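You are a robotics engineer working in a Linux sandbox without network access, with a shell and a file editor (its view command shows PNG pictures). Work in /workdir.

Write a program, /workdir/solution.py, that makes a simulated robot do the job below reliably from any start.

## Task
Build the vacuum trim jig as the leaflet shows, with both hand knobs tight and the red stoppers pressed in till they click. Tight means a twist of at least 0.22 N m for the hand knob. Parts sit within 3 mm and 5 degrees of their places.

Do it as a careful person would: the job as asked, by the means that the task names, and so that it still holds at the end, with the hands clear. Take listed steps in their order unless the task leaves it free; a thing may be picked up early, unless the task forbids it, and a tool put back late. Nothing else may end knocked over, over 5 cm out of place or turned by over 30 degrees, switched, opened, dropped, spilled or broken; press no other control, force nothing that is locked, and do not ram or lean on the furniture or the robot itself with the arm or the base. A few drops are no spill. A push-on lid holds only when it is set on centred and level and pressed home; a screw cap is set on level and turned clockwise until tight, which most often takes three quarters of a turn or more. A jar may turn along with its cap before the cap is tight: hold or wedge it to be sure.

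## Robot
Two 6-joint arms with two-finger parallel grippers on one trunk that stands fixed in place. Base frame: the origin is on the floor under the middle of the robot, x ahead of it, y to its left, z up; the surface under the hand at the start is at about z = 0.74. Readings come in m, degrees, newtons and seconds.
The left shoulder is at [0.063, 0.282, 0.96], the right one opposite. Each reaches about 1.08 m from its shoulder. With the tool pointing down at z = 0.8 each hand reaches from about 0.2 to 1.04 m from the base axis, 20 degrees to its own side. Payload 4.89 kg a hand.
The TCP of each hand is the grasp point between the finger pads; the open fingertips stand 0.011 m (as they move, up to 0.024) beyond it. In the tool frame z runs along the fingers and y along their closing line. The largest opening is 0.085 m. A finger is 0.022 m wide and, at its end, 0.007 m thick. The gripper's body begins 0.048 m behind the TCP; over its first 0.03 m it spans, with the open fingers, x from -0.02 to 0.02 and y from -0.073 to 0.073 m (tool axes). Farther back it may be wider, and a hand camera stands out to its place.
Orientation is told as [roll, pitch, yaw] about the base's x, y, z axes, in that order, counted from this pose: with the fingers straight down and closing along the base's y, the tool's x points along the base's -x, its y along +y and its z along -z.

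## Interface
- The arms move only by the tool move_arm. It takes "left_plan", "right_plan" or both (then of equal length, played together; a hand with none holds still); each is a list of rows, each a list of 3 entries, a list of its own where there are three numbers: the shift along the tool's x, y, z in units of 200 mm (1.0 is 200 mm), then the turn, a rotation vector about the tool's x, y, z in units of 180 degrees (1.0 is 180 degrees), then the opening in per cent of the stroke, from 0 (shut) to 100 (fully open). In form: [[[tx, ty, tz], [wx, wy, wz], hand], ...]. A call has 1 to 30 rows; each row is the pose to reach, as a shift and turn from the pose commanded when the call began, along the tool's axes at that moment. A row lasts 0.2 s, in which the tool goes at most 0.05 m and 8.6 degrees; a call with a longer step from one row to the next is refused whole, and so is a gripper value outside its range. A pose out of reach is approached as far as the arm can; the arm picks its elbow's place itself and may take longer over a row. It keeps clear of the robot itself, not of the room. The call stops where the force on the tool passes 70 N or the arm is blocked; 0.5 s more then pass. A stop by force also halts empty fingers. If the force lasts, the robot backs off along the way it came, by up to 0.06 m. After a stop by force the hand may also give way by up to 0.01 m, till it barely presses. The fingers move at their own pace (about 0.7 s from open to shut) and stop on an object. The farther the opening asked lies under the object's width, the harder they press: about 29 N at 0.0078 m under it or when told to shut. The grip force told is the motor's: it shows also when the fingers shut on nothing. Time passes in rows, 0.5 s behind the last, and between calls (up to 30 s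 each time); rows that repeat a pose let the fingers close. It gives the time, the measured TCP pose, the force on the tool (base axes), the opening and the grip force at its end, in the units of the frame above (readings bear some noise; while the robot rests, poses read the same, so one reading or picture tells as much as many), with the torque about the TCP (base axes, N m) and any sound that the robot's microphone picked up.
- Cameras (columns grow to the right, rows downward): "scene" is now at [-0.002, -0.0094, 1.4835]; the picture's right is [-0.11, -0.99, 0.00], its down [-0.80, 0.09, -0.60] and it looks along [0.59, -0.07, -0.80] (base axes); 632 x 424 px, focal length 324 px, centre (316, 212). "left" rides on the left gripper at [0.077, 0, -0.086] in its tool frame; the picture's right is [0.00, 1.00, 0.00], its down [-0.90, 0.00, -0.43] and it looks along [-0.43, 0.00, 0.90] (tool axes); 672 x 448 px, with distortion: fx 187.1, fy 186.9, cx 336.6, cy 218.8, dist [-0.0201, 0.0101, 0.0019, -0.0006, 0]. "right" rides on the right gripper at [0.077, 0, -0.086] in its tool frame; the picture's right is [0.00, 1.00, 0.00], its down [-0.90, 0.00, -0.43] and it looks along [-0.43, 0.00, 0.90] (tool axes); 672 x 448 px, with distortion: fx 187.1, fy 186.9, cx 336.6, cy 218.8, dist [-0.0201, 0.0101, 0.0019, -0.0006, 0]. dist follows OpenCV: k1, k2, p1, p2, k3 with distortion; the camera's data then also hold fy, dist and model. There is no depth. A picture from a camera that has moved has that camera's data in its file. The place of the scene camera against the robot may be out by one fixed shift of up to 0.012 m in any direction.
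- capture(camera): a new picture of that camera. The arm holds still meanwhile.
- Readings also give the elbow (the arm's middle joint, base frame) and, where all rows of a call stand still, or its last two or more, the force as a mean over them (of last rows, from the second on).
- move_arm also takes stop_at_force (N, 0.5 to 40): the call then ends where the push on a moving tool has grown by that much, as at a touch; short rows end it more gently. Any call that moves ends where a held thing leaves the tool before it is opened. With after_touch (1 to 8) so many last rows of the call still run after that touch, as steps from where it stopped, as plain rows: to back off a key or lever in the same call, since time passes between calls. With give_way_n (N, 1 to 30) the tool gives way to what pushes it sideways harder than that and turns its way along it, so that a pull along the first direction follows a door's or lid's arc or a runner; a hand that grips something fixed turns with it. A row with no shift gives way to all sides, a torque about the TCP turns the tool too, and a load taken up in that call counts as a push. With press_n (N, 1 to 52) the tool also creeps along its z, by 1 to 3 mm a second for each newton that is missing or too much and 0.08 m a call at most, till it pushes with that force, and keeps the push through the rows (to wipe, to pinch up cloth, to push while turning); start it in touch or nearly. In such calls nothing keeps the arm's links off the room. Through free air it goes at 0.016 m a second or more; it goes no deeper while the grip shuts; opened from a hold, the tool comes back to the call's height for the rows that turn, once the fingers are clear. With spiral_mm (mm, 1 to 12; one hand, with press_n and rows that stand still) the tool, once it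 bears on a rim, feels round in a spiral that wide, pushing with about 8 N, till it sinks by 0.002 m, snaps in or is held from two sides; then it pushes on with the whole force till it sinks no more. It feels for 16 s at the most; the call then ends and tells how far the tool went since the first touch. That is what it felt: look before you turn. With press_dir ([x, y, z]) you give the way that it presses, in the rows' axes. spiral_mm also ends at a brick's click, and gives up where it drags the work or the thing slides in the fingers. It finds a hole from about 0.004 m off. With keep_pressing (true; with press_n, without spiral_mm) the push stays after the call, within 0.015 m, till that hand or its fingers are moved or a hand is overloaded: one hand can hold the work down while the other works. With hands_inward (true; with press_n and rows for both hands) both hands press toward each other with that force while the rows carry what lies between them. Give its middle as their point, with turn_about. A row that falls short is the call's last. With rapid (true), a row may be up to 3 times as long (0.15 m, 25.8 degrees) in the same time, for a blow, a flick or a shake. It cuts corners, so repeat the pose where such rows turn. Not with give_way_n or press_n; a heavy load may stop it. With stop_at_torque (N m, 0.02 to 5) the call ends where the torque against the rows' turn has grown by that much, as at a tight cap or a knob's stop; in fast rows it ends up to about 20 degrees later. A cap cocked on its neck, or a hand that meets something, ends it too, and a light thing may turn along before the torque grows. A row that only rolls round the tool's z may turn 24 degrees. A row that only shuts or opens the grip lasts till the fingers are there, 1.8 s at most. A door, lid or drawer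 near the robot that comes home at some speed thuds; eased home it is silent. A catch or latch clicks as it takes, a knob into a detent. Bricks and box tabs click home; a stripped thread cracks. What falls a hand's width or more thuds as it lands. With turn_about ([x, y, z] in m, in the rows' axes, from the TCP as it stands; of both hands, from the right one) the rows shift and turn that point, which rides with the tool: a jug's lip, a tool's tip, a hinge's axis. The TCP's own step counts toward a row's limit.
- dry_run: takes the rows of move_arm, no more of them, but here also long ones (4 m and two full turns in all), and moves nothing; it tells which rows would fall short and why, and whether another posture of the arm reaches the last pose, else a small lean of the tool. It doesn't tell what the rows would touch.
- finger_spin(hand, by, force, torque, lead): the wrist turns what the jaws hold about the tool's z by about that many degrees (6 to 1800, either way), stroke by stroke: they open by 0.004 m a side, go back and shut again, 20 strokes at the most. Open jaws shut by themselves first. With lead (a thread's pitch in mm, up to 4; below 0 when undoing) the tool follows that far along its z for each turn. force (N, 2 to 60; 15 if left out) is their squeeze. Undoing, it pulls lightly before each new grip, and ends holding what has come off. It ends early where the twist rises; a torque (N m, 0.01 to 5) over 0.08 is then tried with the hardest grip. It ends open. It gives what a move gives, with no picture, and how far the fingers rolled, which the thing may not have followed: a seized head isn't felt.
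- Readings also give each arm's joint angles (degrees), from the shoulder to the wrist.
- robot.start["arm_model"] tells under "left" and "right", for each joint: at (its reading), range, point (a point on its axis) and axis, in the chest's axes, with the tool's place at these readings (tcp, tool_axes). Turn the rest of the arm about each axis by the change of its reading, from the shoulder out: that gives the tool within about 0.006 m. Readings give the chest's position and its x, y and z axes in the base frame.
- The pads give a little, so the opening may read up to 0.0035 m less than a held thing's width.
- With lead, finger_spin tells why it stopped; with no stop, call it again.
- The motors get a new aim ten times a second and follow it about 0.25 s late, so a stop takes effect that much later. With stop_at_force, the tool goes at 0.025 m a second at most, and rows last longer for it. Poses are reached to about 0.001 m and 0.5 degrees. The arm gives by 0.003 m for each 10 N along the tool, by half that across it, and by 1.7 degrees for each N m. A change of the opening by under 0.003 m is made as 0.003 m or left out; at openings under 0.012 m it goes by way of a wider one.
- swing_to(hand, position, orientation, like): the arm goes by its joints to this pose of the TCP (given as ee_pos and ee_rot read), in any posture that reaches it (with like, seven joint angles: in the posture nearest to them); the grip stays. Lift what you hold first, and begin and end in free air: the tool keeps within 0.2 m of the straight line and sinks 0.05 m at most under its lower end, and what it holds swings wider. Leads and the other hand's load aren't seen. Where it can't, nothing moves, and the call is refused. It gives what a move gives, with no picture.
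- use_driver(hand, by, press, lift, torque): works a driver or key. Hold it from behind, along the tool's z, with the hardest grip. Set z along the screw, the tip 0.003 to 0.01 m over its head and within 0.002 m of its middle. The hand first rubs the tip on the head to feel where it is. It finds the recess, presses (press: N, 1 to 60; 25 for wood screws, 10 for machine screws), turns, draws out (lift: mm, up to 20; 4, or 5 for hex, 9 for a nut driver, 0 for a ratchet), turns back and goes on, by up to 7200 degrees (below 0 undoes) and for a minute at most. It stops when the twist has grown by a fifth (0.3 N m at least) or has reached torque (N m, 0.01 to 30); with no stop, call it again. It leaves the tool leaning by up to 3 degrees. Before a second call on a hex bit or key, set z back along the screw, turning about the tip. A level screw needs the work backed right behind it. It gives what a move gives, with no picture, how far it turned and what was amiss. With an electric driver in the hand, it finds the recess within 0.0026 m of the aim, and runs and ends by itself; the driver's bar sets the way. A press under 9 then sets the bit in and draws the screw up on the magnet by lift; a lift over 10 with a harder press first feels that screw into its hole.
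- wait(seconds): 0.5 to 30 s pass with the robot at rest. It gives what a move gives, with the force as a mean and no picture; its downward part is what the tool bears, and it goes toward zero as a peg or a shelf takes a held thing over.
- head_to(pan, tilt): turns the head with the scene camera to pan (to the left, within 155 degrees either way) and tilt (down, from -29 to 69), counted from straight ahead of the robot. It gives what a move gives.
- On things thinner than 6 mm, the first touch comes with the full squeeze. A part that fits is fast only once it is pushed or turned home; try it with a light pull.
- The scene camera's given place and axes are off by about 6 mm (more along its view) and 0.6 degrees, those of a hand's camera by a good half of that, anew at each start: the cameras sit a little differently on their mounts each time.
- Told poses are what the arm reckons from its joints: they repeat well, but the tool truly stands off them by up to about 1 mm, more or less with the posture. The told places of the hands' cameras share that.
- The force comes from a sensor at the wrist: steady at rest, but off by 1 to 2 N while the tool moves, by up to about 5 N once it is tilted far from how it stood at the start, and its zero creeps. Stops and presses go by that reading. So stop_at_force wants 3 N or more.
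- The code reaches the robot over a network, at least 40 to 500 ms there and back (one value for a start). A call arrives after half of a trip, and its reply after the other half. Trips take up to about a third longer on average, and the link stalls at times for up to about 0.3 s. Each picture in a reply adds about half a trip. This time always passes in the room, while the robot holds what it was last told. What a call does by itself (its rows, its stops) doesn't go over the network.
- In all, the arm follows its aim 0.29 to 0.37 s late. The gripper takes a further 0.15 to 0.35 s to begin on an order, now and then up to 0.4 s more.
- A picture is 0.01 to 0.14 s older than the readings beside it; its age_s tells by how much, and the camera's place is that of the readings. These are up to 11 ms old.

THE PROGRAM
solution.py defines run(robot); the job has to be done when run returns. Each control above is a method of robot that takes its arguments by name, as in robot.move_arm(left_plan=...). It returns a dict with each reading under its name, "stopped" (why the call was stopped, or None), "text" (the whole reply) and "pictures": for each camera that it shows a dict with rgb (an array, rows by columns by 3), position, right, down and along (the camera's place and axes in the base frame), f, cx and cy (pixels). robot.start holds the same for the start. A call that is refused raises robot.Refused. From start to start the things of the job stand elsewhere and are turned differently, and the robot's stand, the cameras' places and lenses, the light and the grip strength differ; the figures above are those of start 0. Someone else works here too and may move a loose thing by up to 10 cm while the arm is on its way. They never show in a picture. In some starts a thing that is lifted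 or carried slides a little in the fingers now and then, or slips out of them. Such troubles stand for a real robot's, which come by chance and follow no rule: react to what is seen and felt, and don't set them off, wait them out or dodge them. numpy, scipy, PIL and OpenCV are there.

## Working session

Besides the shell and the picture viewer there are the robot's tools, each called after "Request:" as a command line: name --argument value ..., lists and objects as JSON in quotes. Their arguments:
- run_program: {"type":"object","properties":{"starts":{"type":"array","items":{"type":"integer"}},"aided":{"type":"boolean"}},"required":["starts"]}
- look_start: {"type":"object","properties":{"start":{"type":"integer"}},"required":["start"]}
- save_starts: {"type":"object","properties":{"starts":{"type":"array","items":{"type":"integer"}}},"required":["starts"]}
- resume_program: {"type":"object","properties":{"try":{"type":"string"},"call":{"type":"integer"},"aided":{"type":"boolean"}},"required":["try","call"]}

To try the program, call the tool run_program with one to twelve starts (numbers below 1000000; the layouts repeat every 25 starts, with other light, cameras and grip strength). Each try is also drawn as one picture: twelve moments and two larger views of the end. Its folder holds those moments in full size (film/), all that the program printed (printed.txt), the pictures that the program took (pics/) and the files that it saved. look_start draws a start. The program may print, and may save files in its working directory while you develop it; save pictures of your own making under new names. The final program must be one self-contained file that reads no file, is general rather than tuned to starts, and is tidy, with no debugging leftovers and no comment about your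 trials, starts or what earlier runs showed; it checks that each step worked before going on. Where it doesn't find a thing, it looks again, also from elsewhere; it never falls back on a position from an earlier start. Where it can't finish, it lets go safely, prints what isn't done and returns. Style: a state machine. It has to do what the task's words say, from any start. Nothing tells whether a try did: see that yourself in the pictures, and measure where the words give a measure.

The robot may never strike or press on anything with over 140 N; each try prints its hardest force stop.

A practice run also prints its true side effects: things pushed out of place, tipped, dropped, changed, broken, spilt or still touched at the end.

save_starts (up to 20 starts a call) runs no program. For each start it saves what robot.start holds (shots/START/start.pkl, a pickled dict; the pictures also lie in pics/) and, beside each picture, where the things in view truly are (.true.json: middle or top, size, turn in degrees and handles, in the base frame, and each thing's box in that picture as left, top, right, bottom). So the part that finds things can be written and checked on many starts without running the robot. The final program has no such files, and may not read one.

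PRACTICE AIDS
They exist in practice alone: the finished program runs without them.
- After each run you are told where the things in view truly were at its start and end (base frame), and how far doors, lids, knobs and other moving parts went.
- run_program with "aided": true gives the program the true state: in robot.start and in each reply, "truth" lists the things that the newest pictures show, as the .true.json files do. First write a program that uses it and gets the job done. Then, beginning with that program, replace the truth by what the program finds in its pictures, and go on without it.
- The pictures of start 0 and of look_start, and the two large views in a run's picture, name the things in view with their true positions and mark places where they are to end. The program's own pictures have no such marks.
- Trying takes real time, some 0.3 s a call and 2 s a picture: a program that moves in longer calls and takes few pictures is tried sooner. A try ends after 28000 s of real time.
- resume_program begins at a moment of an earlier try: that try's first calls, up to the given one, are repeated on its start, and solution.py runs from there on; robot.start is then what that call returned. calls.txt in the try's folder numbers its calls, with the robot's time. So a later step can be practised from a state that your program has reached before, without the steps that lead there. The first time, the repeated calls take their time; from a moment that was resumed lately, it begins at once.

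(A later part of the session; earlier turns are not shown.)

Request:
run_program --starts '[104,105,107,108,113,118,119,120]' --aided false

```text
start 104: the program ran to its end; ended at 1031 s after 537 calls; force stops 0; side effects: none; picture: runs/043_start104/film.png
truly, at the start (base frame, m): jig base middle [0.553, 0.5, 0.797], turned -90.0 degrees; long wall middle [0.529, 0.802, 0.771], turned -2.0 degrees; long wall middle [0.503, 0.727, 0.771], turned 0.0 degrees; plain end wall middle [0.654, 0.208, 0.767], turned 12.0 degrees; holed baffle middle [0.683, 0.414, 0.767], turned 173.0 degrees; hose end wall middle [0.512, 0.221, 0.767], turned 115.0 degrees; fiber gasket middle [0.611, 0.936, 0.756], turned 8.0 degrees; resin nest middle [0.576, 0.025, 0.754], turned 179.0 degrees; crown block middle [0.347, 0.226, 0.751], turned 69.0 degrees; dowel pin middle [0.526, 0.765, 0.757], turned 137.0 degrees; spacer ring middle [0.34, 0.717, 0.745], turned 93.0 degrees; tooling ball middle [0.314, 0.776, 0.76], turned -7.0 degrees; flanged bushing middle [0.415, 0.279, 0.752], turned -166.0 degrees; dowel pin middle [0.437, 0.607, 0.757], turned -76.0 degrees; spacer ring middle [0.679, 0.528, 0.745], turned -131.0 degrees; tooling ball middle [0.5, 0.698, 0.76], turned -88.0 degrees
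truly, at the end (base frame, m): jig base middle [0.553, 0.5, 0.797], turned -90.0 degrees; long wall middle [0.501, 0.5, 0.788], turned -90.0 degrees; long wall middle [0.605, 0.5, 0.788], turned 90.0 degrees; hose end wall middle [0.554, 0.374, 0.792], turned -90.0 degrees; resin nest middle [0.554, 0.5, 0.838], turned -90.0 degrees; crown block middle [0.554, 0.501, 0.863], turned 90.0 degrees; dowel pin middle [0.554, 0.473, 0.853], turned 96.0 degrees; tooling ball middle [0.487, 0.347, 0.771], turned -65.0 degrees; flanged bushing middle [0.619, 0.347, 0.762], turned -158.0 degrees; dowel pin middle [0.554, 0.529, 0.853], turned -46.0 degrees; spacer ring middle [0.554, 0.58, 0.841], turned -128.0 degrees; hand knob middle [0.553, 0.42, 0.861], turned -30.0 degrees; port stopper middle [0.522, 0.438, 0.837], turned -17.0 degrees; hand knob middle [0.553, 0.58, 0.861], turned -18.0 degrees; port stopper middle [0.522, 0.562, 0.837], turned 140.0 degrees; small parts board middle [0.381, 0.5, 0.752], turned -90.0 degrees

start 105: the program ran to its end; ended at 975 s after 670 calls; force stops 0; side effects: none; picture: runs/043_start105/film.png
truly, at the start (base frame, m): jig base middle [0.851, 0.139, 0.797], turned -135.0 degrees; long wall middle [0.987, 0.431, 0.771], turned -51.0 degrees; long wall middle [0.931, 0.388, 0.771], turned -46.0 degrees; plain end wall middle [0.723, -0.094, 0.767], turned -127.0 degrees; holed baffle middle [0.693, -0.213, 0.767], turned -15.0 degrees; hose end wall middle [0.61, -0.027, 0.767], turned -131.0 degrees; fiber gasket middle [1.099, 0.472, 0.756], turned -46.0 degrees; resin nest middle [0.46, -0.143, 0.754], turned -24.0 degrees; crown block middle [0.538, 0.12, 0.751], turned 76.0 degrees;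 dowel pin middle [0.769, 0.407, 0.757], turned 172.0 degrees; spacer ring middle [0.643, 0.15, 0.764], turned -81.0 degrees; tooling ball middle [0.709, 0.366, 0.76], turned 86.0 degrees; flanged bushing middle [0.596, 0.216, 0.752], turned 36.0 degrees; dowel pin middle [0.698, 0.327, 0.757], turned -85.0 degrees; spacer ring middle [0.983, 0.513, 0.763], turned 41.0 degrees; tooling ball middle [0.817, 0.262, 0.756], turned -142.0 degrees
truly, at the end (base frame, m): jig base middle [0.851, 0.139, 0.797], turned -135.0 degrees; long wall middle [0.814, 0.176, 0.788], turned -135.0 degrees; long wall middle [0.888, 0.102, 0.788], turned 45.0 degrees; hose end wall middle [0.762, 0.051, 0.792], turned -135.0 degrees; fiber gasket middle [0.851, 0.139, 0.822], turned 45.0 degrees; resin nest middle [0.851, 0.139, 0.844], turned -135.0 degrees; crown block middle [0.538, 0.12, 0.751], turned 76.0 degrees; dowel pin middle [0.769, 0.407, 0.757], turned 172.0 degrees; spacer ring middle [0.643, 0.15, 0.764], turned -81.0 degrees; dowel pin middle [0.698, 0.327, 0.757], turned -85.0 degrees; hand knob middle [0.709, 0.244, 0.768], turned 78.0 degrees; hand knob middle [0.58, 0.085, 0.749], turned -173.0 degrees
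Not done (the nest does not sit in its seat): nest, ring, ring, knob, knob, dowel, dowel, stopper, stopper, crown

start 107: the program ran to its end; ended at 1161 s after 610 calls; force stops 0; side effects: none; picture: runs/043_start107/film.png
truly, at the start (base frame, m): jig base middle [0.851, 0.139, 0.797], turned -135.0 degrees; long wall middle [1.023, 0.357, 0.771], turned -44.0 degrees; long wall middle [1.007, 0.297, 0.771], turned -38.0 degrees; plain end wall middle [0.669, -0.1, 0.767], turned 25.0 degrees; holed baffle middle [0.823, -0.152, 0.767], turned 9.0 degrees; hose end wall middle [0.691, -0.018, 0.767], turned -119.0 degrees; fiber gasket middle [1.086, 0.483, 0.756], turned -40.0 degrees; resin nest middle [0.493, -0.207, 0.754], turned -32.0 degrees; crown block middle [0.561, 0.068, 0.751], turned -135.0 degrees; dowel pin middle [0.649, 0.274, 0.757], turned -119.0 degrees; spacer ring middle [0.895, 0.482, 0.745], turned -9.0 degrees; tooling ball middle [0.79, 0.437, 0.76], turned 88.0 degrees; flanged bushing middle [0.733, 0.358, 0.752], turned -107.0 degrees; dowel pin middle [0.838, 0.439, 0.757], turned -170.0 degrees; spacer ring middle [0.847, -0.075, 0.745], turned -176.0 degrees; tooling ball middle [0.884, 0.434, 0.76], turned -16.0 degrees
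truly, at the end (base frame, m): jig base middle [0.851, 0.139, 0.797], turned -135.0 degrees; long wall middle [0.814, 0.175, 0.788], turned -135.0 degrees; long wall middle [0.888, 0.102, 0.788], turned 45.0 degrees; hose end wall middle [0.762, 0.05, 0.792], turned -135.0 degrees; resin nest middle [0.851, 0.139, 0.838], turned -135.0 degrees; crown block middle [0.851, 0.139, 0.863], turned -135.0 degrees; dowel pin middle [0.832, 0.119, 0.853], turned -139.0 degrees; tooling ball middle [0.696, 0.077, 0.771], turned 59.0 degrees; flanged bushing middle [0.79, -0.016, 0.762], turned -101.0 degrees; dowel pin middle [0.871, 0.159, 0.853], turned 163.0 degrees; spacer ring middle [0.907, 0.195, 0.841], turned -157.0 degrees; hand knob middle [0.794, 0.082, 0.861], turned 110.0 degrees; port stopper middle [0.785, 0.117, 0.837], turned 49.0 degrees; hand knob middle [0.907, 0.195, 0.861], turned -57.0 degrees; port stopper middle [0.873, 0.205, 0.837], turned 0.0 degrees
solution.py:198: RuntimeWarning: overflow encountered in divide
  a, b = (low - start) / rate, (high - start) / rate

start 108: the program ran to its end; ended at 1170 s after 591 calls; force stops 0; side effects: none; picture: runs/043_start108/film.png
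truly, at the start (base frame, m): jig base middle [0.815, 0.033, 0.797], turned -135.0 degrees; long wall middle [0.967, 0.273, 0.771], turned -51.0 degrees; long wall middle [0.987, 0.15, 0.771], turned -44.0 degrees; plain end wall middle [0.831, -0.321, 0.767], turned -85.0 degrees; holed baffle middle [0.681, -0.209, 0.767], turned 118.0 degrees; hose end wall middle [0.588, -0.088, 0.767], turned 133.0 degrees; fiber gasket middle [1.101, 0.304, 0.756], turned -38.0 degrees; resin nest middle [0.478, -0.297, 0.754], turned -12.0 degrees; crown block middle [0.513, -0.035, 0.751], turned 165.0 degrees; dowel pin middle [0.835, 0.333, 0.757], turned 92.0 degrees; spacer ring middle [0.773, 0.343, 0.745], turned -164.0 degrees; tooling ball middle [0.561, 0.117, 0.76], turned 35.0 degrees; flanged bushing middle [0.596, 0.152, 0.752], turned 167.0 degrees; dowel pin middle [0.874, 0.275, 0.757], turned 41.0 degrees; spacer ring middle [0.639, 0.204, 0.745], turned -40.0 degrees; tooling ball middle [0.753, 0.307, 0.76], turned 58.0 degrees
truly, at the end (base frame, m): jig base middle [0.816, 0.034, 0.797], turned -135.0 degrees; long wall middle [0.779, 0.07, 0.788], turned -135.0 degrees; long wall middle [0.853, -0.003, 0.788], turned 45.0 degrees; hose end wall middle [0.727, -0.055, 0.792], turned -135.0 degrees; resin nest middle [0.815, 0.033, 0.838], turned -135.0 degrees; crown block middle [0.816, 0.034, 0.863], turned -135.0 degrees; dowel pin middle [0.796, 0.014, 0.853], turned 77.0 degrees; spacer ring middle [0.759, -0.023, 0.841], turned 175.0 degrees; tooling ball middle [0.661, -0.028, 0.771], turned 28.0 degrees; dowel pin middle [0.835, 0.053, 0.853], turned 34.0 degrees; spacer ring middle [0.872, 0.09, 0.841], turned -52.0 degrees; flanged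 bushing middle [0.754, -0.121, 0.762], turned -142.0 degrees; hand knob middle [0.759, -0.023, 0.861], turned -32.0 degrees; port stopper middle [0.836, 0.1, 0.837], turned 50.0 degrees; hand knob middle [0.872, 0.09, 0.861], turned -61.0 degrees; port stopper middle [0.749, 0.012, 0.837], turned 37.0 degrees

start 113: the program ran to its end; ended at 1263 s after 614 calls; force stops 0; side effects: none; picture: runs/043_start113/film.png
truly, at the start (base frame, m): jig base middle [0.815, 0.104, 0.797], turned -135.0 degrees; long wall middle [0.983, 0.358, 0.771], turned -44.0 degrees; long wall middle [0.974, 0.253, 0.771], turned -53.0 degrees; plain end wall middle [0.696, -0.227, 0.767], turned 179.0 degrees; holed baffle middle [0.673, -0.153, 0.767], turned 134.0 degrees; hose end wall middle [0.604, -0.033, 0.767], turned 124.0 degrees; fiber gasket middle [1.105, 0.36, 0.756], turned -46.0 degrees; resin nest middle [0.452, -0.195, 0.754], turned 54.0 degrees; crown block middle [0.525, 0.033, 0.751], turned -135.0 degrees; dowel pin middle [0.681, 0.292, 0.757], turned -141.0 degrees; spacer ring middle [0.789, 0.389, 0.745], turned 178.0 degrees; tooling ball middle [0.8, 0.261, 0.765], turned 13.0 degrees; flanged bushing middle [0.552, 0.193, 0.752], turned -19.0 degrees; dowel pin middle [0.714, 0.173, 0.757], turned -153.0 degrees; spacer ring middle [0.669, 0.191, 0.764], turned 84.0 degrees; tooling ball middle [0.861, 0.388, 0.76], turned 3.0 degrees
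truly, at the end (base frame, m): jig base middle [0.816, 0.104, 0.797], turned -135.0 degrees; long wall middle [0.779, 0.14, 0.788], turned -135.0 degrees; long wall middle [0.853, 0.067, 0.788], turned 45.0 degrees; hose end wall middle [0.727, 0.014, 0.792], turned -134.0 degrees; resin nest middle [0.816, 0.103, 0.838], turned -135.0 degrees; crown block middle [0.816, 0.103, 0.863], turned -135.0 degrees; dowel pin middle [0.797, 0.084, 0.853], turned -115.0 degrees; spacer ring middle [0.873, 0.16, 0.841], turned 128.0 degrees; tooling ball middle [0.878, 0.258, 0.771], turned 11.0 degrees; flanged bushing middle [0.754, -0.051, 0.762], turned -46.0 degrees; dowel pin middle [0.836, 0.123, 0.853], turned -149.0 degrees; tooling ball middle [0.661, 0.042, 0.771], turned -23.0 degrees; hand knob middle [0.872, 0.16, 0.861], turned -49.0 degrees; port stopper middle [0.838, 0.17, 0.837], turned 134.0 degrees; hand knob middle [0.759, 0.047, 0.861], turned -62.0 degrees; port stopper middle [0.75, 0.082, 0.837], turned -167.0 degrees

start 118: the program ran to its end; ended at 1214 s after 557 calls; force stops 0; side effects: none; picture: runs/043_start118/film.png
truly, at the start (base frame, m): jig base middle [0.815, 0.104, 0.797], turned -135.0 degrees; long wall middle [1.027, 0.286, 0.771], turned -46.0 degrees; long wall middle [0.957, 0.278, 0.771], turned -52.0 degrees; plain end wall middle [0.69, -0.065, 0.767], turned 36.0 degrees; holed baffle middle [0.716, -0.162, 0.767], turned -38.0 degrees; hose end wall middle [0.591, -0.079, 0.767], turned 42.0 degrees; fiber gasket middle [1.023, 0.446, 0.756], turned -50.0 degrees; resin nest middle [0.451, -0.168, 0.754], turned 159.0 degrees; crown block middle [0.524, 0.039, 0.751], turned -132.0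 degrees; dowel pin middle [0.841, 0.395, 0.757], turned 52.0 degrees; spacer ring middle [0.691, 0.339, 0.745], turned 72.0 degrees; tooling ball middle [0.888, 0.439, 0.76], turned -101.0 degrees; flanged bushing middle [0.608, 0.223, 0.752], turned 35.0 degrees; dowel pin middle [0.917, 0.392, 0.757], turned -158.0 degrees; spacer ring middle [0.894, -0.007, 0.745], turned 17.0 degrees; tooling ball middle [0.98, 0.096, 0.76], turned 24.0 degrees
truly, at the end (base frame, m): jig base middle [0.816, 0.104, 0.797], turned -135.0 degrees; long wall middle [0.779, 0.141, 0.788], turned -135.0 degrees; long wall middle [0.853, 0.067, 0.788], turned 45.0 degrees; hose end wall middle [0.727, 0.015, 0.792], turned -135.0 degrees; resin nest middle [0.816, 0.104, 0.838], turned -135.0 degrees; crown block middle [0.816, 0.104, 0.863], turned -135.0 degrees; dowel pin middle [0.797, 0.084, 0.853], turned 29.0 degrees; spacer ring middle [0.872, 0.161, 0.841], turned 54.0 degrees; tooling ball middle [0.661, 0.042, 0.771], turned -113.0 degrees; flanged bushing middle [0.754, -0.051, 0.762], turned 37.0 degrees; dowel pin middle [0.836, 0.124, 0.853], turned -179.0 degrees; hand knob middle [0.759, 0.047, 0.861], turned -15.0 degrees; port stopper middle [0.837, 0.17, 0.837], turned -12.0 degrees; hand knob middle [0.872, 0.16, 0.861], turned 132.0 degrees; port stopper middle [0.75, 0.082, 0.837], turned 40.0 degrees

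start 119: the program ran to its end; ended at 1273 s after 602 calls; force stops 0; side effects: none; picture: runs/043_start119/film.png
truly, at the start (base frame, m): jig base middle [0.603, 0.05, 0.797], turned -90.0 degrees; long wall middle [0.535, 0.355, 0.771], turned 180.0 degrees; long wall middle [0.553, 0.277, 0.771], turned 0.0 degrees; plain end wall middle [0.692, -0.198, 0.767], turned 177.0 degrees; holed baffle middle [0.794, -0.291, 0.767], turned 154.0 degrees; hose end wall middle [0.622, -0.214, 0.767], turned 38.0 degrees; fiber gasket middle [0.585, 0.463, 0.756], turned -11.0 degrees; resin nest middle [0.506, -0.357, 0.754], turned -6.0 degrees; crown block middle [0.389, -0.21, 0.751], turned 99.0 degrees; dowel pin middle [0.528, -0.174, 0.757], turned -168.0 degrees; spacer ring middle [0.508, -0.242, 0.745], turned 24.0 degrees; tooling ball middle [0.483, 0.242, 0.76], turned -134.0 degrees; flanged bushing middle [0.357, 0.282, 0.752], turned 1.0 degrees; dowel pin middle [0.361, 0.15, 0.757], turned -72.0 degrees; spacer ring middle [0.504, 0.313, 0.745], turned -132.0 degrees; tooling ball middle [0.467, -0.215, 0.76], turned 36.0 degrees
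truly, at the end (base frame, m): jig base middle [0.604, 0.051, 0.797], turned -90.0 degrees; long wall middle [0.552, 0.051, 0.788], turned -90.0 degrees; resin nest middle [0.604, 0.051, 0.838], turned -90.0 degrees; crown block middle [0.604, 0.051, 0.863], turned 90.0 degrees; dowel pin middle [0.604, 0.023, 0.853], turned -152.0 degrees; tooling ball middle [0.538, 0.204, 0.771], turned 179.0 degrees; flanged bushing middle [0.67, 0.204, 0.762], turned -10.0 degrees; dowel pin middle [0.604, 0.079, 0.853], turned -57.0 degrees; tooling ball middle [0.537, -0.102, 0.771], turned 25.0 degrees; flanged bushing middle [0.67, -0.102, 0.762], turned 107.0 degrees; hand knob middle [0.604, 0.131, 0.861], turned 115.0 degrees; port stopper middle [0.573, 0.114, 0.837], turned -98.0 degrees; hand knob middle [0.604, -0.029, 0.861], turned 98.0 degrees; port stopper middle [0.572, -0.01, 0.837], turned -14.0 degrees

start 120: the program ran to its end; ended at 1140 s after 532 calls; force stops 0; side effects: none; picture: runs/043_start120/film.png
truly, at the start (base frame, m): jig base middle [0.503, 0.15, 0.797], turned -90.0 degrees; long wall middle [0.49, 0.442, 0.771], turned 3.0 degrees; long wall middle [0.52, 0.375, 0.771], turned -4.0 degrees; plain end wall middle [0.333, -0.188, 0.767], turned 107.0 degrees; holed baffle middle [0.582, -0.138, 0.767], turned 68.0 degrees; hose end wall middle [0.402, -0.098, 0.767], turned 178.0 degrees; fiber gasket middle [0.463, 0.556, 0.756], turned 5.0 degrees; resin nest middle [0.499, -0.329, 0.754], turned 169.0 degrees; crown block middle [0.322, -0.098, 0.751], turned -82.0 degrees; spacer ring middle [0.294, 0.445, 0.745], turned 26.0 degrees; tooling ball middle [0.267, 0.249, 0.76], turned -90.0 degrees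; flanged bushing middle [0.264, -0.051, 0.752], turned 170.0 degrees; spacer ring middle [0.325, 0.336, 0.745], turned -86.0 degrees; tooling ball middle [0.354, 0.393, 0.76], turned -143.0 degrees; flanged bushing middle [0.455, -0.159, 0.752], turned 166.0 degrees; hand knob middle [0.307, 0.122, 0.774], turned -90.0 degrees
truly, at the end (base frame, m): jig base middle [0.503, 0.15, 0.797], turned -90.0 degrees; long wall middle [0.451, 0.151, 0.788], turned -90.0 degrees; resin nest middle [0.503, 0.151, 0.838], turned -90.0 degrees; crown block middle [0.503, 0.151, 0.863], turned -90.0 degrees; dowel pin middle [0.503, 0.179, 0.853], turned 109.0 degrees; spacer ring middle [0.502, 0.071, 0.841], turned -11.0 degrees; tooling ball middle [0.437, 0.303, 0.771], turned -65.0 degrees; flanged bushing middle [0.569, -0.003, 0.762], turned -158.0 degrees; dowel pin middle [0.503, 0.123, 0.853], turned -127.0 degrees; spacer ring middle [0.503, 0.231, 0.841], turned 4.0 degrees; tooling ball middle [0.437, -0.002, 0.771], turned 151.0 degrees; hand knob middle [0.503, 0.23, 0.861], turned 179.0 degrees; port stopper middle [0.471, 0.089, 0.837], turned -56.0 degrees; hand knob middle [0.503, 0.07, 0.861], turned -88.0 degrees; port stopper middle [0.471, 0.213, 0.837], turned -140.0 degrees
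```

```bash
cd /workdir; cp -r src /tmp/src_043; grep -E "SETBACK|UPSET|LOST|RETRY|BAD HOLD|DRAG|HANGS|shift|JIG|STUDS|leaflet|found|SEATED" runs/043_start105/log.txt | cut -c1-200 | tail -n +24 | head -90
```

```text
 176.9 SEATED ball [-0.07 -0.62  0.27] [ 0.18 -0.02 -0.  ] level [-0.25 -0.28  0.02] edges 0.47 colour 0.63
 213.6 SEATED ball [-0.34 -0.14  0.03] [-0.37 -0.14  0.  ] level [-0.22 -0.13  0.  ] edges 0.58 colour 0.81
 247.1 SEATED bushing [-0.12  0.17 -0.11] [-0.04  0.11  0.  ] level [-0.13  0.13  0.  ] edges 0.83 colour 0.89
 284.1 SEATED bushing [-0.14  0.34  0.31] [0.09 0.1  0.  ] level [-0.19  0.55  0.04] edges 0.84 colour 0.88
 302.5 SEATED long wall [-0.47  0.28  0.07] [-0.34 -0.11 -0.04] level [-0.44 -0.02 -0.03] edges 0.81 colour 0.99
 327.7 RETRY long wall
 336.1 SEATED long wall [-0.24  0.11  0.18] [0.09 0.12 0.06] level [-0.17  0.25  0.03] edges 0.76 colour 0.98
 362.9 SEATED hose wall [-0.66 -0.71  0.06] [0.65 0.63 0.23] level [-0.63  0.07  0.01] edges 0.77 colour 0.98
 386.2 SEATED baffle [-0.59 -0.96  0.65] [0.23 0.45 0.16] level [-0.69 -0.26  0.02] edges 0.88 colour 1.00
 410.6 SEATED plain wall [-0.59 -0.87  0.34] [0.09 0.36 0.18] level [-0.73 -0.22 -0.  ] edges 0.80 colour 1.00
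 436.6 SEATED gasket [-0.46 -0.06  0.04] [-0.46 -0.15  0.04] level [-0.53 -0.13 -0.13] edges 0.72 colour 0.92
 466.1 SEATED nest [0.36 0.1  5.72] [-2.11  0.13 -0.1 ] level [-0.55 -0.67  0.18] edges 0.72 colour 0.80
 467.7 SEATED nest [0.19 0.75 5.75] [-2.12  0.08  0.07] level [-0.87 -0.28  0.03] edges 0.76 colour 0.70
 467.7 SETBACK 1 the nest does not sit in its seat
 491.7 SEATED nest [-1.48 -0.71  2.7 ] [-1.1   0.53 -0.37] level [-0.2   0.3   0.17] edges 0.45 colour 0.69
 493.4 SEATED nest [0.4  0.19 4.22] [-2.5  -0.78 -0.5 ] level [-0.92 -0.79 -0.02] edges 0.53 colour 0.76
 493.4 SETBACK 2 the nest does not sit in its seat
 519.5 SEATED nest [-1.14 -1.18  2.65] [-1.02  0.25 -0.21] level [ 0.05 -0.24  0.19] edges 0.46 colour 0.65
 522.0 SEATED nest [0.91 0.19 5.66] [-2.66  0.1  -0.07] level [-0.78 -0.4   0.07] edges 0.75 colour 0.75
 522.0 SETBACK 3 the nest does not sit in its seat
 546.1 SEATED nest [-1.5  -1.13  2.67] [-1.02  0.56 -0.32] level [-0.23 -0.12  0.12] edges 0.45 colour 0.76
 547.7 SEATED nest [ 0.6  -0.36  5.78] [-2.53  0.45 -0.8 ] level [-0.25 -0.98  0.14] edges 0.75 colour 0.64
 547.7 SETBACK 4 the nest does not sit in its seat
 569.3 SEATED nest [-1.24 -1.23  2.6 ] [-1.29 -0.01 -0.23] level [-0.22 -0.37  0.2 ] edges 0.47 colour 0.57
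 571.0 SEATED nest [1.25 0.   5.67] [-2.74 -0.03 -0.47] level [-0.53 -0.66  0.15] edges 0.75 colour 0.65
 571.0 SETBACK 5 the nest does not sit in its seat
 593.6 SEATED nest [-2.91  0.2   4.65] [-2.74  0.85 -0.32] level [-0.44 -0.18  0.12] edges 0.51 colour 0.79
 595.2 SEATED nest [-0.55  0.48  3.64] [-2.47 -0.9  -0.48] level [-0.39 -0.86  0.11] edges 0.52 colour 0.79
 595.2 SETBACK 6 the nest does not sit in its seat
 617.0 SEATED nest [-1.58 -1.15  2.75] [-1.05  0.21 -0.19] level [-0.4  -0.25  0.22] edges 0.45 colour 0.81
 618.6 SEATED nest [1.15 0.11 5.79] [-2.66  0.07 -0.15] level [-0.65 -0.48  0.06] edges 0.75 colour 0.73
 618.6 SETBACK 7 the nest does not sit in its seat
 641.5 SEATED nest [-1.09 -0.84  2.58] [-1.15  0.15 -0.22] level [0.08 0.11 0.22] edges 0.45 colour 0.68
 643.1 SEATED nest [ 0.14 -0.68  2.5 ] [-0.85  0.66 -0.35] level [-0.67 -0.25  0.09] edges 0.49 colour 0.56
 643.1 SETBACK 8 the nest does not sit in its seat
 663.3 SEATED nest [-2.28  0.2   5.  ] [-2.77  0.86 -0.58] level [ 0.21 -0.27  0.27] edges 0.52 colour 0.72
 664.9 SEATED nest [0.97 0.13 5.9 ] [-2.68  0.21 -0.46] level [-0.8  -0.36  0.03] edges 0.76 colour 0.65
 664.9 SETBACK 9 the nest does not sit in its seat
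 690.8 SEATED nest [-2.38 -0.09  5.18] [-2.92  0.5  -0.18] level [ 0.17 -0.47  0.32] edges 0.52 colour 0.81
 692.5 SEATED nest [ 1.32 -0.07  5.8 ] [-2.79 -0.14 -0.03] level [-0.36 -0.71  0.18] edges 0.75 colour 0.73
 692.5 SETBACK 10 the nest does not sit in its seat
 714.1 SEATED nest [-1.1  -1.29  2.69] [-1.27  0.22 -0.12] level [ 0.09 -0.3   0.25] edges 0.46 colour 0.65
 715.7 SEATED nest [1.01 0.06 5.77] [-2.64  0.22 -0.06] level [-0.69 -0.45  0.07] edges 0.75 colour 0.69
 715.7 SETBACK 11 the nest does not sit in its seat
 735.6 SEATED nest [-1.45 -1.26  2.44] [-1.    0.41 -0.22] level [-0.24 -0.32  0.09] edges 0.45 colour 0.73
 737.2 SEATED nest [ 0.31 -0.59  2.89] [-1.12  0.35 -0.4 ] level [-0.53 -0.1   0.07] edges 0.48 colour 0.71
 737.2 SETBACK 12 the nest does not sit in its seat
 760.5 SEATED nest [-1.14 -0.89  2.86] [-1.12  0.42 -0.14] level [0.19 0.08 0.23] edges 0.46 colour 0.71
 762.1 SEATED nest [ 0.35 -0.48  2.83] [-1.09  0.36 -0.32] level [-0.39 -0.13  0.04] edges 0.48 colour 0.63
 762.1 SETBACK 13 the nest does not sit in its seat
 784.8 SEATED nest [-2.62  0.    4.6 ] [-2.82  0.74 -0.39] level [-0.18 -0.42  0.14] edges 0.52 colour 0.70
 786.3 SEATED nest [1.15 0.15 5.57] [-2.64  0.21 -0.46] level [-0.55 -0.52  0.04] edges 0.75 colour 0.74
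 786.3 SETBACK 14 the nest does not sit in its seat
 814.2 SEATED nest [-1.25 -1.02  2.7 ] [-1.09  0.37 -0.27] level [-0.01 -0.04  0.21] edges 0.45 colour 0.76
 815.8 SEATED nest [0.19 0.29 3.42] [-2.49 -1.01 -0.51] level [-0.57 -1.1   0.07] edges 0.53 colour 0.75
 815.8 SETBACK 15 the nest does not sit in its seat
 839.1 SEATED nest [-1.38 -1.14  2.58] [-0.99  0.34 -0.31] level [-0.23 -0.28  0.19] edges 0.46 colour 0.68
 840.7 SEATED nest [0.95 0.08 5.62] [-2.6   0.23 -0.32] level [-0.8  -0.57  0.09] edges 0.76 colour 0.58
 840.7 SETBACK 16 the nest does not sit in its seat
 865.3 SEATED nest [-1.46 -1.27  2.57] [-0.98  0.4  -0.24] level [-0.23 -0.38  0.16] edges 0.45 colour 0.72
 867.0 SEATED nest [1.21 0.35 5.65] [-2.68  0.24 -0.12] level [-0.56 -0.28  0.11] edges 0.74 colour 0.81
 867.0 SETBACK 17 the nest does not sit in its seat
 895.7 SEATED nest [-2.55 -0.08  4.69] [-2.81  0.73 -0.2 ] level [-0.12 -0.42  0.2 ] edges 0.52 colour 0.75
 897.3 SEATED nest [ 0.68 -0.22  5.85] [-2.58  0.27 -0.76] level [-0.61 -0.84  0.14] edges 0.76 colour 0.64
 897.3 SETBACK 18 the nest does not sit in its seat
 917.2 SEATED nest [-1.59 -1.24  2.71] [-0.93  0.65 -0.21] level [-0.3  -0.23  0.19] edges 0.46 colour 0.65
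 918.8 SEATED nest [1.04 0.06 5.7 ] [-2.55  0.46 -0.22] level [-0.68 -0.4   0.  ] edges 0.75 colour 0.68
 918.8 SETBACK 19 the nest does not sit in its seat
 943.3 SEATED nest [-2.3   0.04  4.63] [-2.85  0.85 -0.32] level [ 0.23 -0.33  0.19] edges 0.52 colour 0.69
 944.9 SEATED nest [ 0.35 -0.5   2.89] [-1.17  0.34 -0.55] level [-0.48 -0.02  0.07] edges 0.47 colour 0.76
 944.9 SETBACK 20 the nest does not sit in its seat
 968.2 SEATED nest [-1.16 -0.99  2.67] [-1.02  0.45 -0.29] level [ 0.06 -0.03  0.24] edges 0.45 colour 0.73
 969.8 SEATED nest [ 0.92 -0.45  5.71] [-2.6   0.31 -0.63] level [-0.87 -0.99  0.01] edges 0.75 colour 0.67
 969.8 SETBACK 21 the nest does not sit in its seat
```

View /workdir/runs/043_start105/film.png

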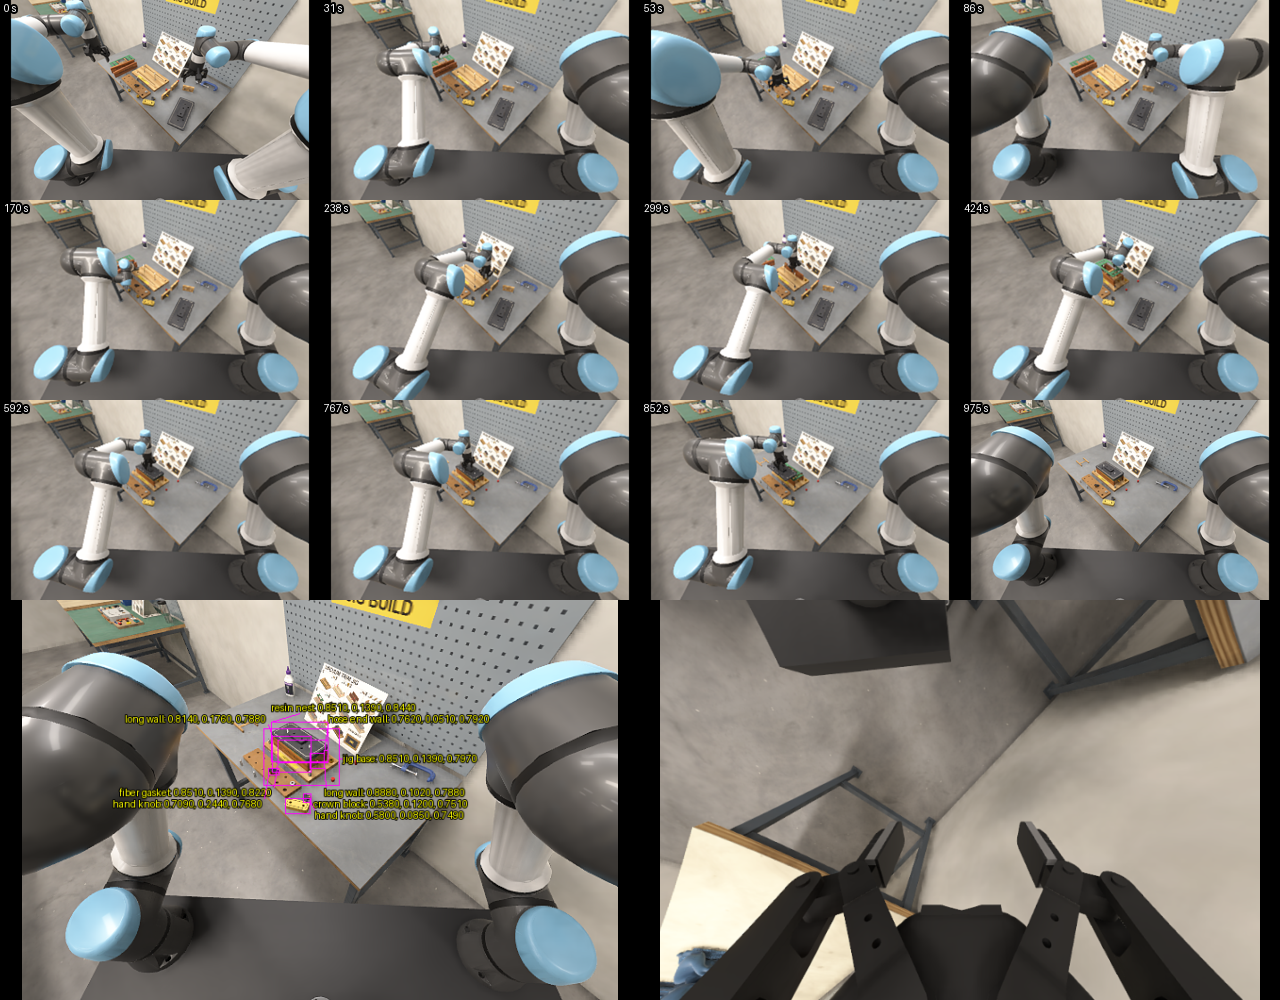

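```bash
cd /workdir; grep -E "leaflet|found|missing|plan|search" runs/043_start105/log.txt | cut -c1-200 | head -50; ls runs/043_start105 | grep see | sed -n '1,200p' | tr '\n' ' ' | cut -c1-2500
```

```text
  91.0 leaflet (np.float64(0.0022203199520193007), np.float64(0.6461408790092406)) edges 0.72
  91.0 found rack [   0.19 -171.62   12.5 ] tilt 0
  91.0 found long wall [-233.15 -118.68   31.5 ] tilt 0
  91.0 found long wall [-302.31 -109.77   31.5 ] tilt 0
  91.0 found nest [476.17 -76.91  14.01] tilt 0
  91.0 found gasket [-411.27  -59.47   16.  ] tilt 0
  91.0 found crown [ 235.26 -207.07   11.01] tilt 0
  91.0 found hose wall [287.62 -52.42  27.5 ] tilt 0
  91.0 found plain wall [255.69  75.1   27.5 ] tilt 0
  91.0 found baffle [360.36 138.51  27.5 ] tilt 0
  91.0 found bushing [  20.49 -248.74   11.77] tilt 0
  91.0 found bushing [ 126.15 -233.55   12.  ] tilt 0
  91.0 found knob [ 229.85 -152.31    9.45] tilt 102
  91.0 found stopper [232.58  -0.95  10.36] tilt 0
  91.0 found knob [  25.99 -173.93   28.14] tilt 102
  91.0 found stopper [228.06 157.21  10.49] tilt 0
  91.0 found ring [-357.44 -169.98   23.17] tilt 0
  91.0 found ring [ 139.67 -153.72   23.72] tilt 0
  91.0 found ball [ -60.21 -260.66   19.88] tilt 0
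  91.0 found dowel [ -25.04 -240.94   16.89] tilt 0
  91.0 found dowel [-131.27 -247.15   17.13] tilt 0
  91.0 found ball [ -62.53 -109.74   14.82] tilt 41
  91.0 missing []
 139.2 == plan call 73 real 395 cpu 74 mem 682 ball
 139.2 plan ball left cost 2.7 tilts 0 45 w 0.016 seat [-153.  -66.   11.] drop 0.009000000000000001
 183.0 == plan call 97 real 474 cpu 82 mem 682 ball
 183.0 plan ball left cost 0.7 tilts 0 0 w 0.016 seat [153. -66.  11.] drop 0.003
 220.0 == plan call 118 real 535 cpu 86 mem 682 bushing
 220.0 plan bushing left cost 0.7 tilts 0 0 w 0.024 seat [153.   66.    9.5] drop 0.003
 253.7 == plan call 137 real 590 cpu 89 mem 682 bushing
 253.7 plan bushing left cost 1.8 tilts 15 15 w 0.024 seat [-153.    66.     9.5] drop 0.006
 284.1 == plan call 155 real 645 cpu 90 mem 682 long wall
 284.1 plan long wall left cost 0.4 tilts 0 0 w 0.016 seat [ 0. 52. 17.] drop 0.002
 302.5 == plan call 167 real 678 cpu 91 mem 682 long wall
 302.5 plan long wall left cost 0.9 tilts 10 10 w 0.016 seat [  0. -52.  17.] drop 0.002
 336.1 == plan call 190 real 748 cpu 92 mem 682 hose wall
 336.1 plan hose wall left cost 1.0 tilts 10 10 w 0.015 seat [115.   0.  25.] drop 0.0
 362.9 == plan call 207 real 801 cpu 93 mem 682 baffle
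 362.9 plan baffle left cost 0.3 tilts 0 0 w 0.015 seat [ 0.  0. 25.] drop 0.0
 386.2 == plan call 220 real 847 cpu 93 mem 682 plain wall
 386.2 plan plain wall left cost 1.0 tilts 10 10 w 0.015 seat [-115.    0.   25.] drop 0.0
 410.6 == plan call 233 real 896 cpu 96 mem 682 gasket
 410.6 plan gasket left cost 3.4 tilts 30 30 w 0.016 seat [ 0.  0. 80.] drop 0.01
 436.6 == plan call 249 real 953 cpu 97 mem 682 nest
 436.6 plan nest left cost 0.8 tilts 0 0 w 0.042 seat [ 0.  0. 84.] drop 0.0
 467.7 == plan call 269 real 1024 cpu 98 mem 682 nest
 467.7 plan nest left cost 0.5 tilts 2 0 w 0.042 seat [ 0.  0. 84.] drop 0.0
 493.4 == plan call 288 real 1092 cpu 100 mem 682 nest
 493.4 plan nest left cost 0.5 tilts 3 0 w 0.042 seat [ 0.  0. 84.] drop 0.0
 522.0 == plan call 309 real 1165 cpu 101 mem 682 nest
see_0066_survey.pkl see_0073_inspect.pkl see_0075_fetch.pkl see_0079_hold.pkl see_0085_hold.pkl see_0087_hold.pkl see_0091_hold.pkl see_0093_seated.pkl see_0097_inspect.pkl see_0099_fetch.pkl see_0103_hold.pkl see_0112_hold.pkl see_0114_seated.pkl see_0118_inspect.pkl see_0120_fetch.pkl see_0124_hold.pkl see_0131_hold.pkl see_0133_seated.pkl see_0137_inspect.pkl see_0139_fetch.pkl see_0143_hold.pkl see_0153_hold.pkl see_0155_seated.pkl see_0157_fetch.pkl see_0161_hold.pkl see_0165_hold.pkl see_0167_seated.pkl see_0169_fetch.pkl see_0173_hold.pkl see_0182_hold.pkl see_0184_hold.pkl see_0188_hold.pkl see_0190_seated.pkl see_0192_fetch.pkl see_0196_hold.pkl see_0203_hold.pkl see_0205_hold.pkl see_0207_seated.pkl see_0209_fetch.pkl see_0213_hold.pkl see_0216_hold.pkl see_0218_hold.pkl see_0220_seated.pkl see_0222_fetch.pkl see_0226_hold.pkl see_0229_hold.pkl see_0231_hold.pkl see_0233_seated.pkl see_0235_fetch.pkl see_0239_hold.pkl see_0245_hold.pkl see_0247_hold.pkl see_0249_seated.pkl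 see_0251_fetch.pkl see_0255_hold.pkl see_0263_hold.pkl see_0265_hold.pkl see_0267_seated.pkl see_0269_seated.pkl see_0271_fetch.pkl see_0275_hold.pkl see_0282_hold.pkl see_0284_hold.pkl see_0286_seated.pkl see_0288_seated.pkl see_0290_fetch.pkl see_0294_hold.pkl see_0303_hold.pkl see_0305_hold.pkl see_0307_seated.pkl see_0309_seated.pkl see_0311_fetch.pkl see_0315_hold.pkl see_0323_hold.pkl see_0325_hold.pkl see_0327_seated.pkl see_0329_seated.pkl see_0331_fetch.pkl see_0335_hold.pkl see_0341_hold.pkl see_0343_hold.pkl see_0345_seated.pkl see_0347_seated.pkl see_0349_fetch.pkl see_0353_hold.pkl see_0361_hold.pkl see_0363_hold.pkl see_0365_seated.pkl see_0367_seated.pkl see_0369_fetch.pkl see_0373_hold.pkl see_0380_hold.pkl see_0382_hold.pkl see_0384_seated.pkl see_0386_seated.pkl see_0388_fetch.pkl see_0392_hold.pkl see_0400_hold.pkl see_0402_hold.pkl see_0404_seated.pkl see_0406_seated.pkl see_0408_fetch.pkl see_0412_hold.pkl see_0418_hold.pkl see_0420_hold.pkl see_0422_seated.pkl see_0424_seated.pkl see_0426_fetch.pkl see_0430_hold.pkl see_0440_hold.pkl see_0442_hold.pkl see_0444_seated.pkl see_0446_seated.pkl see_0448_fetch.pkl see_0452_hold.pkl see_0459_hold.pkl see_0461_hold.pkl see_0463_seated.pkl see_0465_seated.pkl see_0467_fetch.pkl see_0471_hold.pkl see_0477_hold.pkl see_0479_hold.pkl see_0481_seated.pkl see_0483_seated.pkl see_0485_fetch.pkl see_0489_hold.pkl see_0497_hold.pkl see_0499_hold.pkl see_0501_seated.pkl see_0503_seated.pkl see_0505_fetch.pkl see_0509_hold.
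```

```bash
cd /workdir; for s in 104 107 108 113 118 119 120; do echo "--- $s"; grep -E "SETBACK|UPSET|LOST|RETRY|BAD HOLD|DRAG|HANGS|shift|JIG|STUDS|leaflet|IN ITS|ASIDE" runs/043_start$s/log.txt | cut -c1-170; done
```

```text
--- 104
  60.7 leaflet (np.float64(0.006581033813348169), np.float64(0.3488640991505506)) edges 0.62
 155.6 SETBACK 1 the bushing is not where it was
 155.6 LOST bushing
 400.5 STUDS [-0.44  0.45 84.  ] 0.15 views 2 length 27 edges 0.92
 434.9 STUDS [-0.38  0.4  84.  ] 0.19 views 2 length 32 edges 0.73
 454.9 UPSET stopped in row 13 (left hand): the held thing left the tool; the commanded pose is now the measured one
 454.9 SETBACK 1 stopped in row 13 (left hand): the held thing left the tool; the commanded pose is now the measured one
 454.9 LOST ring
 484.9 STUDS [-0.46  0.54 84.  ] 0.16 views 2 length 42 edges 0.73
 523.9 plan knob left cost 0.5 tilts 0 0 w 0.042 seat ASIDE 102 drop 0.0
 535.8 SETBACK 1 the knob had to be put down too often
 556.6 plan knob left cost 7.4 tilts 57 45 w 0.044 seat ASIDE 0 drop 0.0
 570.3 SETBACK 2 the knob had to be put down too often
 719.4 plan knob left cost 7.6 tilts 42 60 w 0.044 seat ASIDE 0 drop 0.0
 733.1 SETBACK 1 the knob had to be put down too often
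--- 107
  70.5 leaflet (np.float64(0.003940239286050997), np.float64(0.6863043515890309)) edges 0.60
 119.9 UPSET stopped in row 5 (left hand): the held thing left the tool; the commanded pose is now the measured one
 119.9 SETBACK 1 stopped in row 5 (left hand): the held thing left the tool; the commanded pose is now the measured one
 119.9 LOST ball
 287.6 UPSET stopped in row 5 (left hand): the held thing left the tool; the commanded pose is now the measured one
 287.6 SETBACK 1 stopped in row 5 (left hand): the held thing left the tool; the commanded pose is now the measured one
 287.6 LOST long wall
 504.2 RETRY nest
 516.3 RETRY nest
 526.7 RETRY nest
 538.1 RETRY nest
 546.9 RETRY nest
 565.7 STUDS [-0.26  0.34 84.  ] 0.21 views 2 length 28 edges 0.87
 601.6 STUDS [-0.22  0.59 84.  ] 0.09 views 2 length 23 edges 0.88
 646.0 plan knob left cost 7.4 tilts 57 45 w 0.044 seat ASIDE 0 drop 0.0
 661.0 SETBACK 1 the knob had to be put down too often
 683.8 plan knob left cost 11.1 tilts 40 30 w 0.012 seat ASIDE 0 drop 0.0
 699.1 SETBACK 2 the knob had to be put down too often
1101.0 RETRY stopper
1107.8 RETRY stopper
--- 108
  89.4 leaflet (np.float64(0.002936352891274002), np.float64(0.9186865147044765)) edges 0.74
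 287.0 RETRY long wall
 293.2 RETRY long wall
 307.3 RETRY long wall
 348.5 RETRY long wall
 361.5 SETBACK 1 the hose wall is not where it was
 361.5 LOST hose wall
 438.8 plan plain wall right cost 3.1 tilts 0 0 w 0.015 seat ASIDE 0 drop 0.0
 453.4 SETBACK 1 the plain wall had to be put down too often
 567.0 STUDS [ 0.17 -0.28 84.  ] 0.27 views 2 length 28 edges 0.91
 606.1 STUDS [ 0.2  -0.21 84.  ] 0.23 views 2 length 23 edges 0.91
 654.8 plan knob right cost 7.6 tilts 42 60 w 0.044 seat ASIDE 0 drop 0.0
 679.9 SETBACK 1 the knob had to be put down too often
 701.5 plan knob left cost 9.7 tilts 34 45 w 0.044 seat ASIDE 0 drop 0.0
 723.9 SETBACK 2 the knob had to be put down too often
--- 113
  91.4 leaflet (np.float64(0.006534327363120746), np.float64(0.006635347962693213)) edges 0.65
 510.6 STUDS [-0.18  0.57 84.  ] 0.03 views 2 length 27 edges 0.88
 549.8 STUDS [-0.14  0.62 84.  ] 0.04 views 2 length 27 edges 0.85
 593.1 plan knob left cost 13.7 tilts 15 63 w 0.044 seat ASIDE 102 drop 0.0
 610.6 SETBACK 1 the knob had to be put down too often
 632.3 plan knob right cost 8.7 tilts 33 45 w 0.044 seat ASIDE 0 drop 0.0
 657.2 SETBACK 2 the knob had to be put down too often
 807.0 plan knob right cost 7.4 tilts 57 45 w 0.044 seat ASIDE 0 drop 0.0
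 830.0 SETBACK 1 the knob had to be put down too often
1005.8 SETBACK 3 no dowel was found
1089.2 leaflet (np.float64(0.0008842862919660542), np.float64(0.4528195809725322)) edges 0.55
--- 118
  92.8 leaflet (np.float64(0.008756428759468074), np.float64(0.4437155604134556)) edges 0.69
 243.9 RETRY bushing
 299.8 RETRY bushing
 307.9 RETRY bushing
 531.3 STUDS [-0.44  0.03 84.  ] 0.28 views 2 length 27 edges 0.93
 579.1 STUDS [-0.54 -0.01 84.  ] 0.16 views 2 length 21 edges 0.85
 635.3 plan knob right cost 12.3 tilts 49 12 w 0.03 seat ASIDE 102 drop 0.0
 660.7 SETBACK 1 the knob had to be put down too often
 682.0 plan knob left cost 7.5 tilts 42 60 w 0.044 seat ASIDE 0 drop 0.0
 709.8 SETBACK 2 the knob had to be put down too often
 864.3 plan knob right cost 7.4 tilts 57 45 w 0.044 seat ASIDE 0 drop 0.0
 883.9 SETBACK 1 the knob had to be put down too often
--- 119
  90.8 leaflet (np.float64(0.010802136681596852), np.float64(0.8188379743759681)) edges 0.63
 156.7 RETRY ball
 163.9 RETRY ball
 205.9 RETRY ball
 212.6 RETRY ball
 292.0 RETRY bushing
 519.0 STUDS [-0.8   0.15 84.  ] -0.21 views 2 length 27 edges 0.71
 559.8 STUDS [-0.56  0.32 84.  ] -0.03 views 2 length 29 edges 0.77
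 612.8 plan knob left cost 9.7 tilts 3 3 w 0.044 seat ASIDE 102 drop 0.0
 629.3 SETBACK 1 the knob had to be put down too often
 652.9 plan knob right cost 11.0 tilts 2 12 w 0.03 seat ASIDE 102 drop 0.0
 675.8 SETBACK 2 the knob had to be put down too often
 698.4 plan knob right cost 7.4 tilts 57 45 w 0.044 seat ASIDE 0 drop 0.0
 718.1 SETBACK 3 the knob had to be put down too often
 883.5 plan knob right cost 7.4 tilts 57 45 w 0.044 seat ASIDE 0 drop 0.0
 902.0 SETBACK 1 the knob had to be put down too often
--- 120
  98.5 leaflet (np.float64(0.001152360774913595), np.float64(0.5572035616436029)) edges 0.68
 534.4 STUDS [-0.25 -0.12 84.  ] -0.22 views 2 length 27 edges 0.59
 582.2 STUDS [-0.67  0.15 84.  ] 0.18 views 2 length 30 edges 0.73
 764.6 plan knob right cost 7.3 tilts 57 45 w 0.044 seat ASIDE 0 drop 0.0
 782.4 SETBACK 1 the knob had to be put down too often
1080.4 RETRY stopper
```

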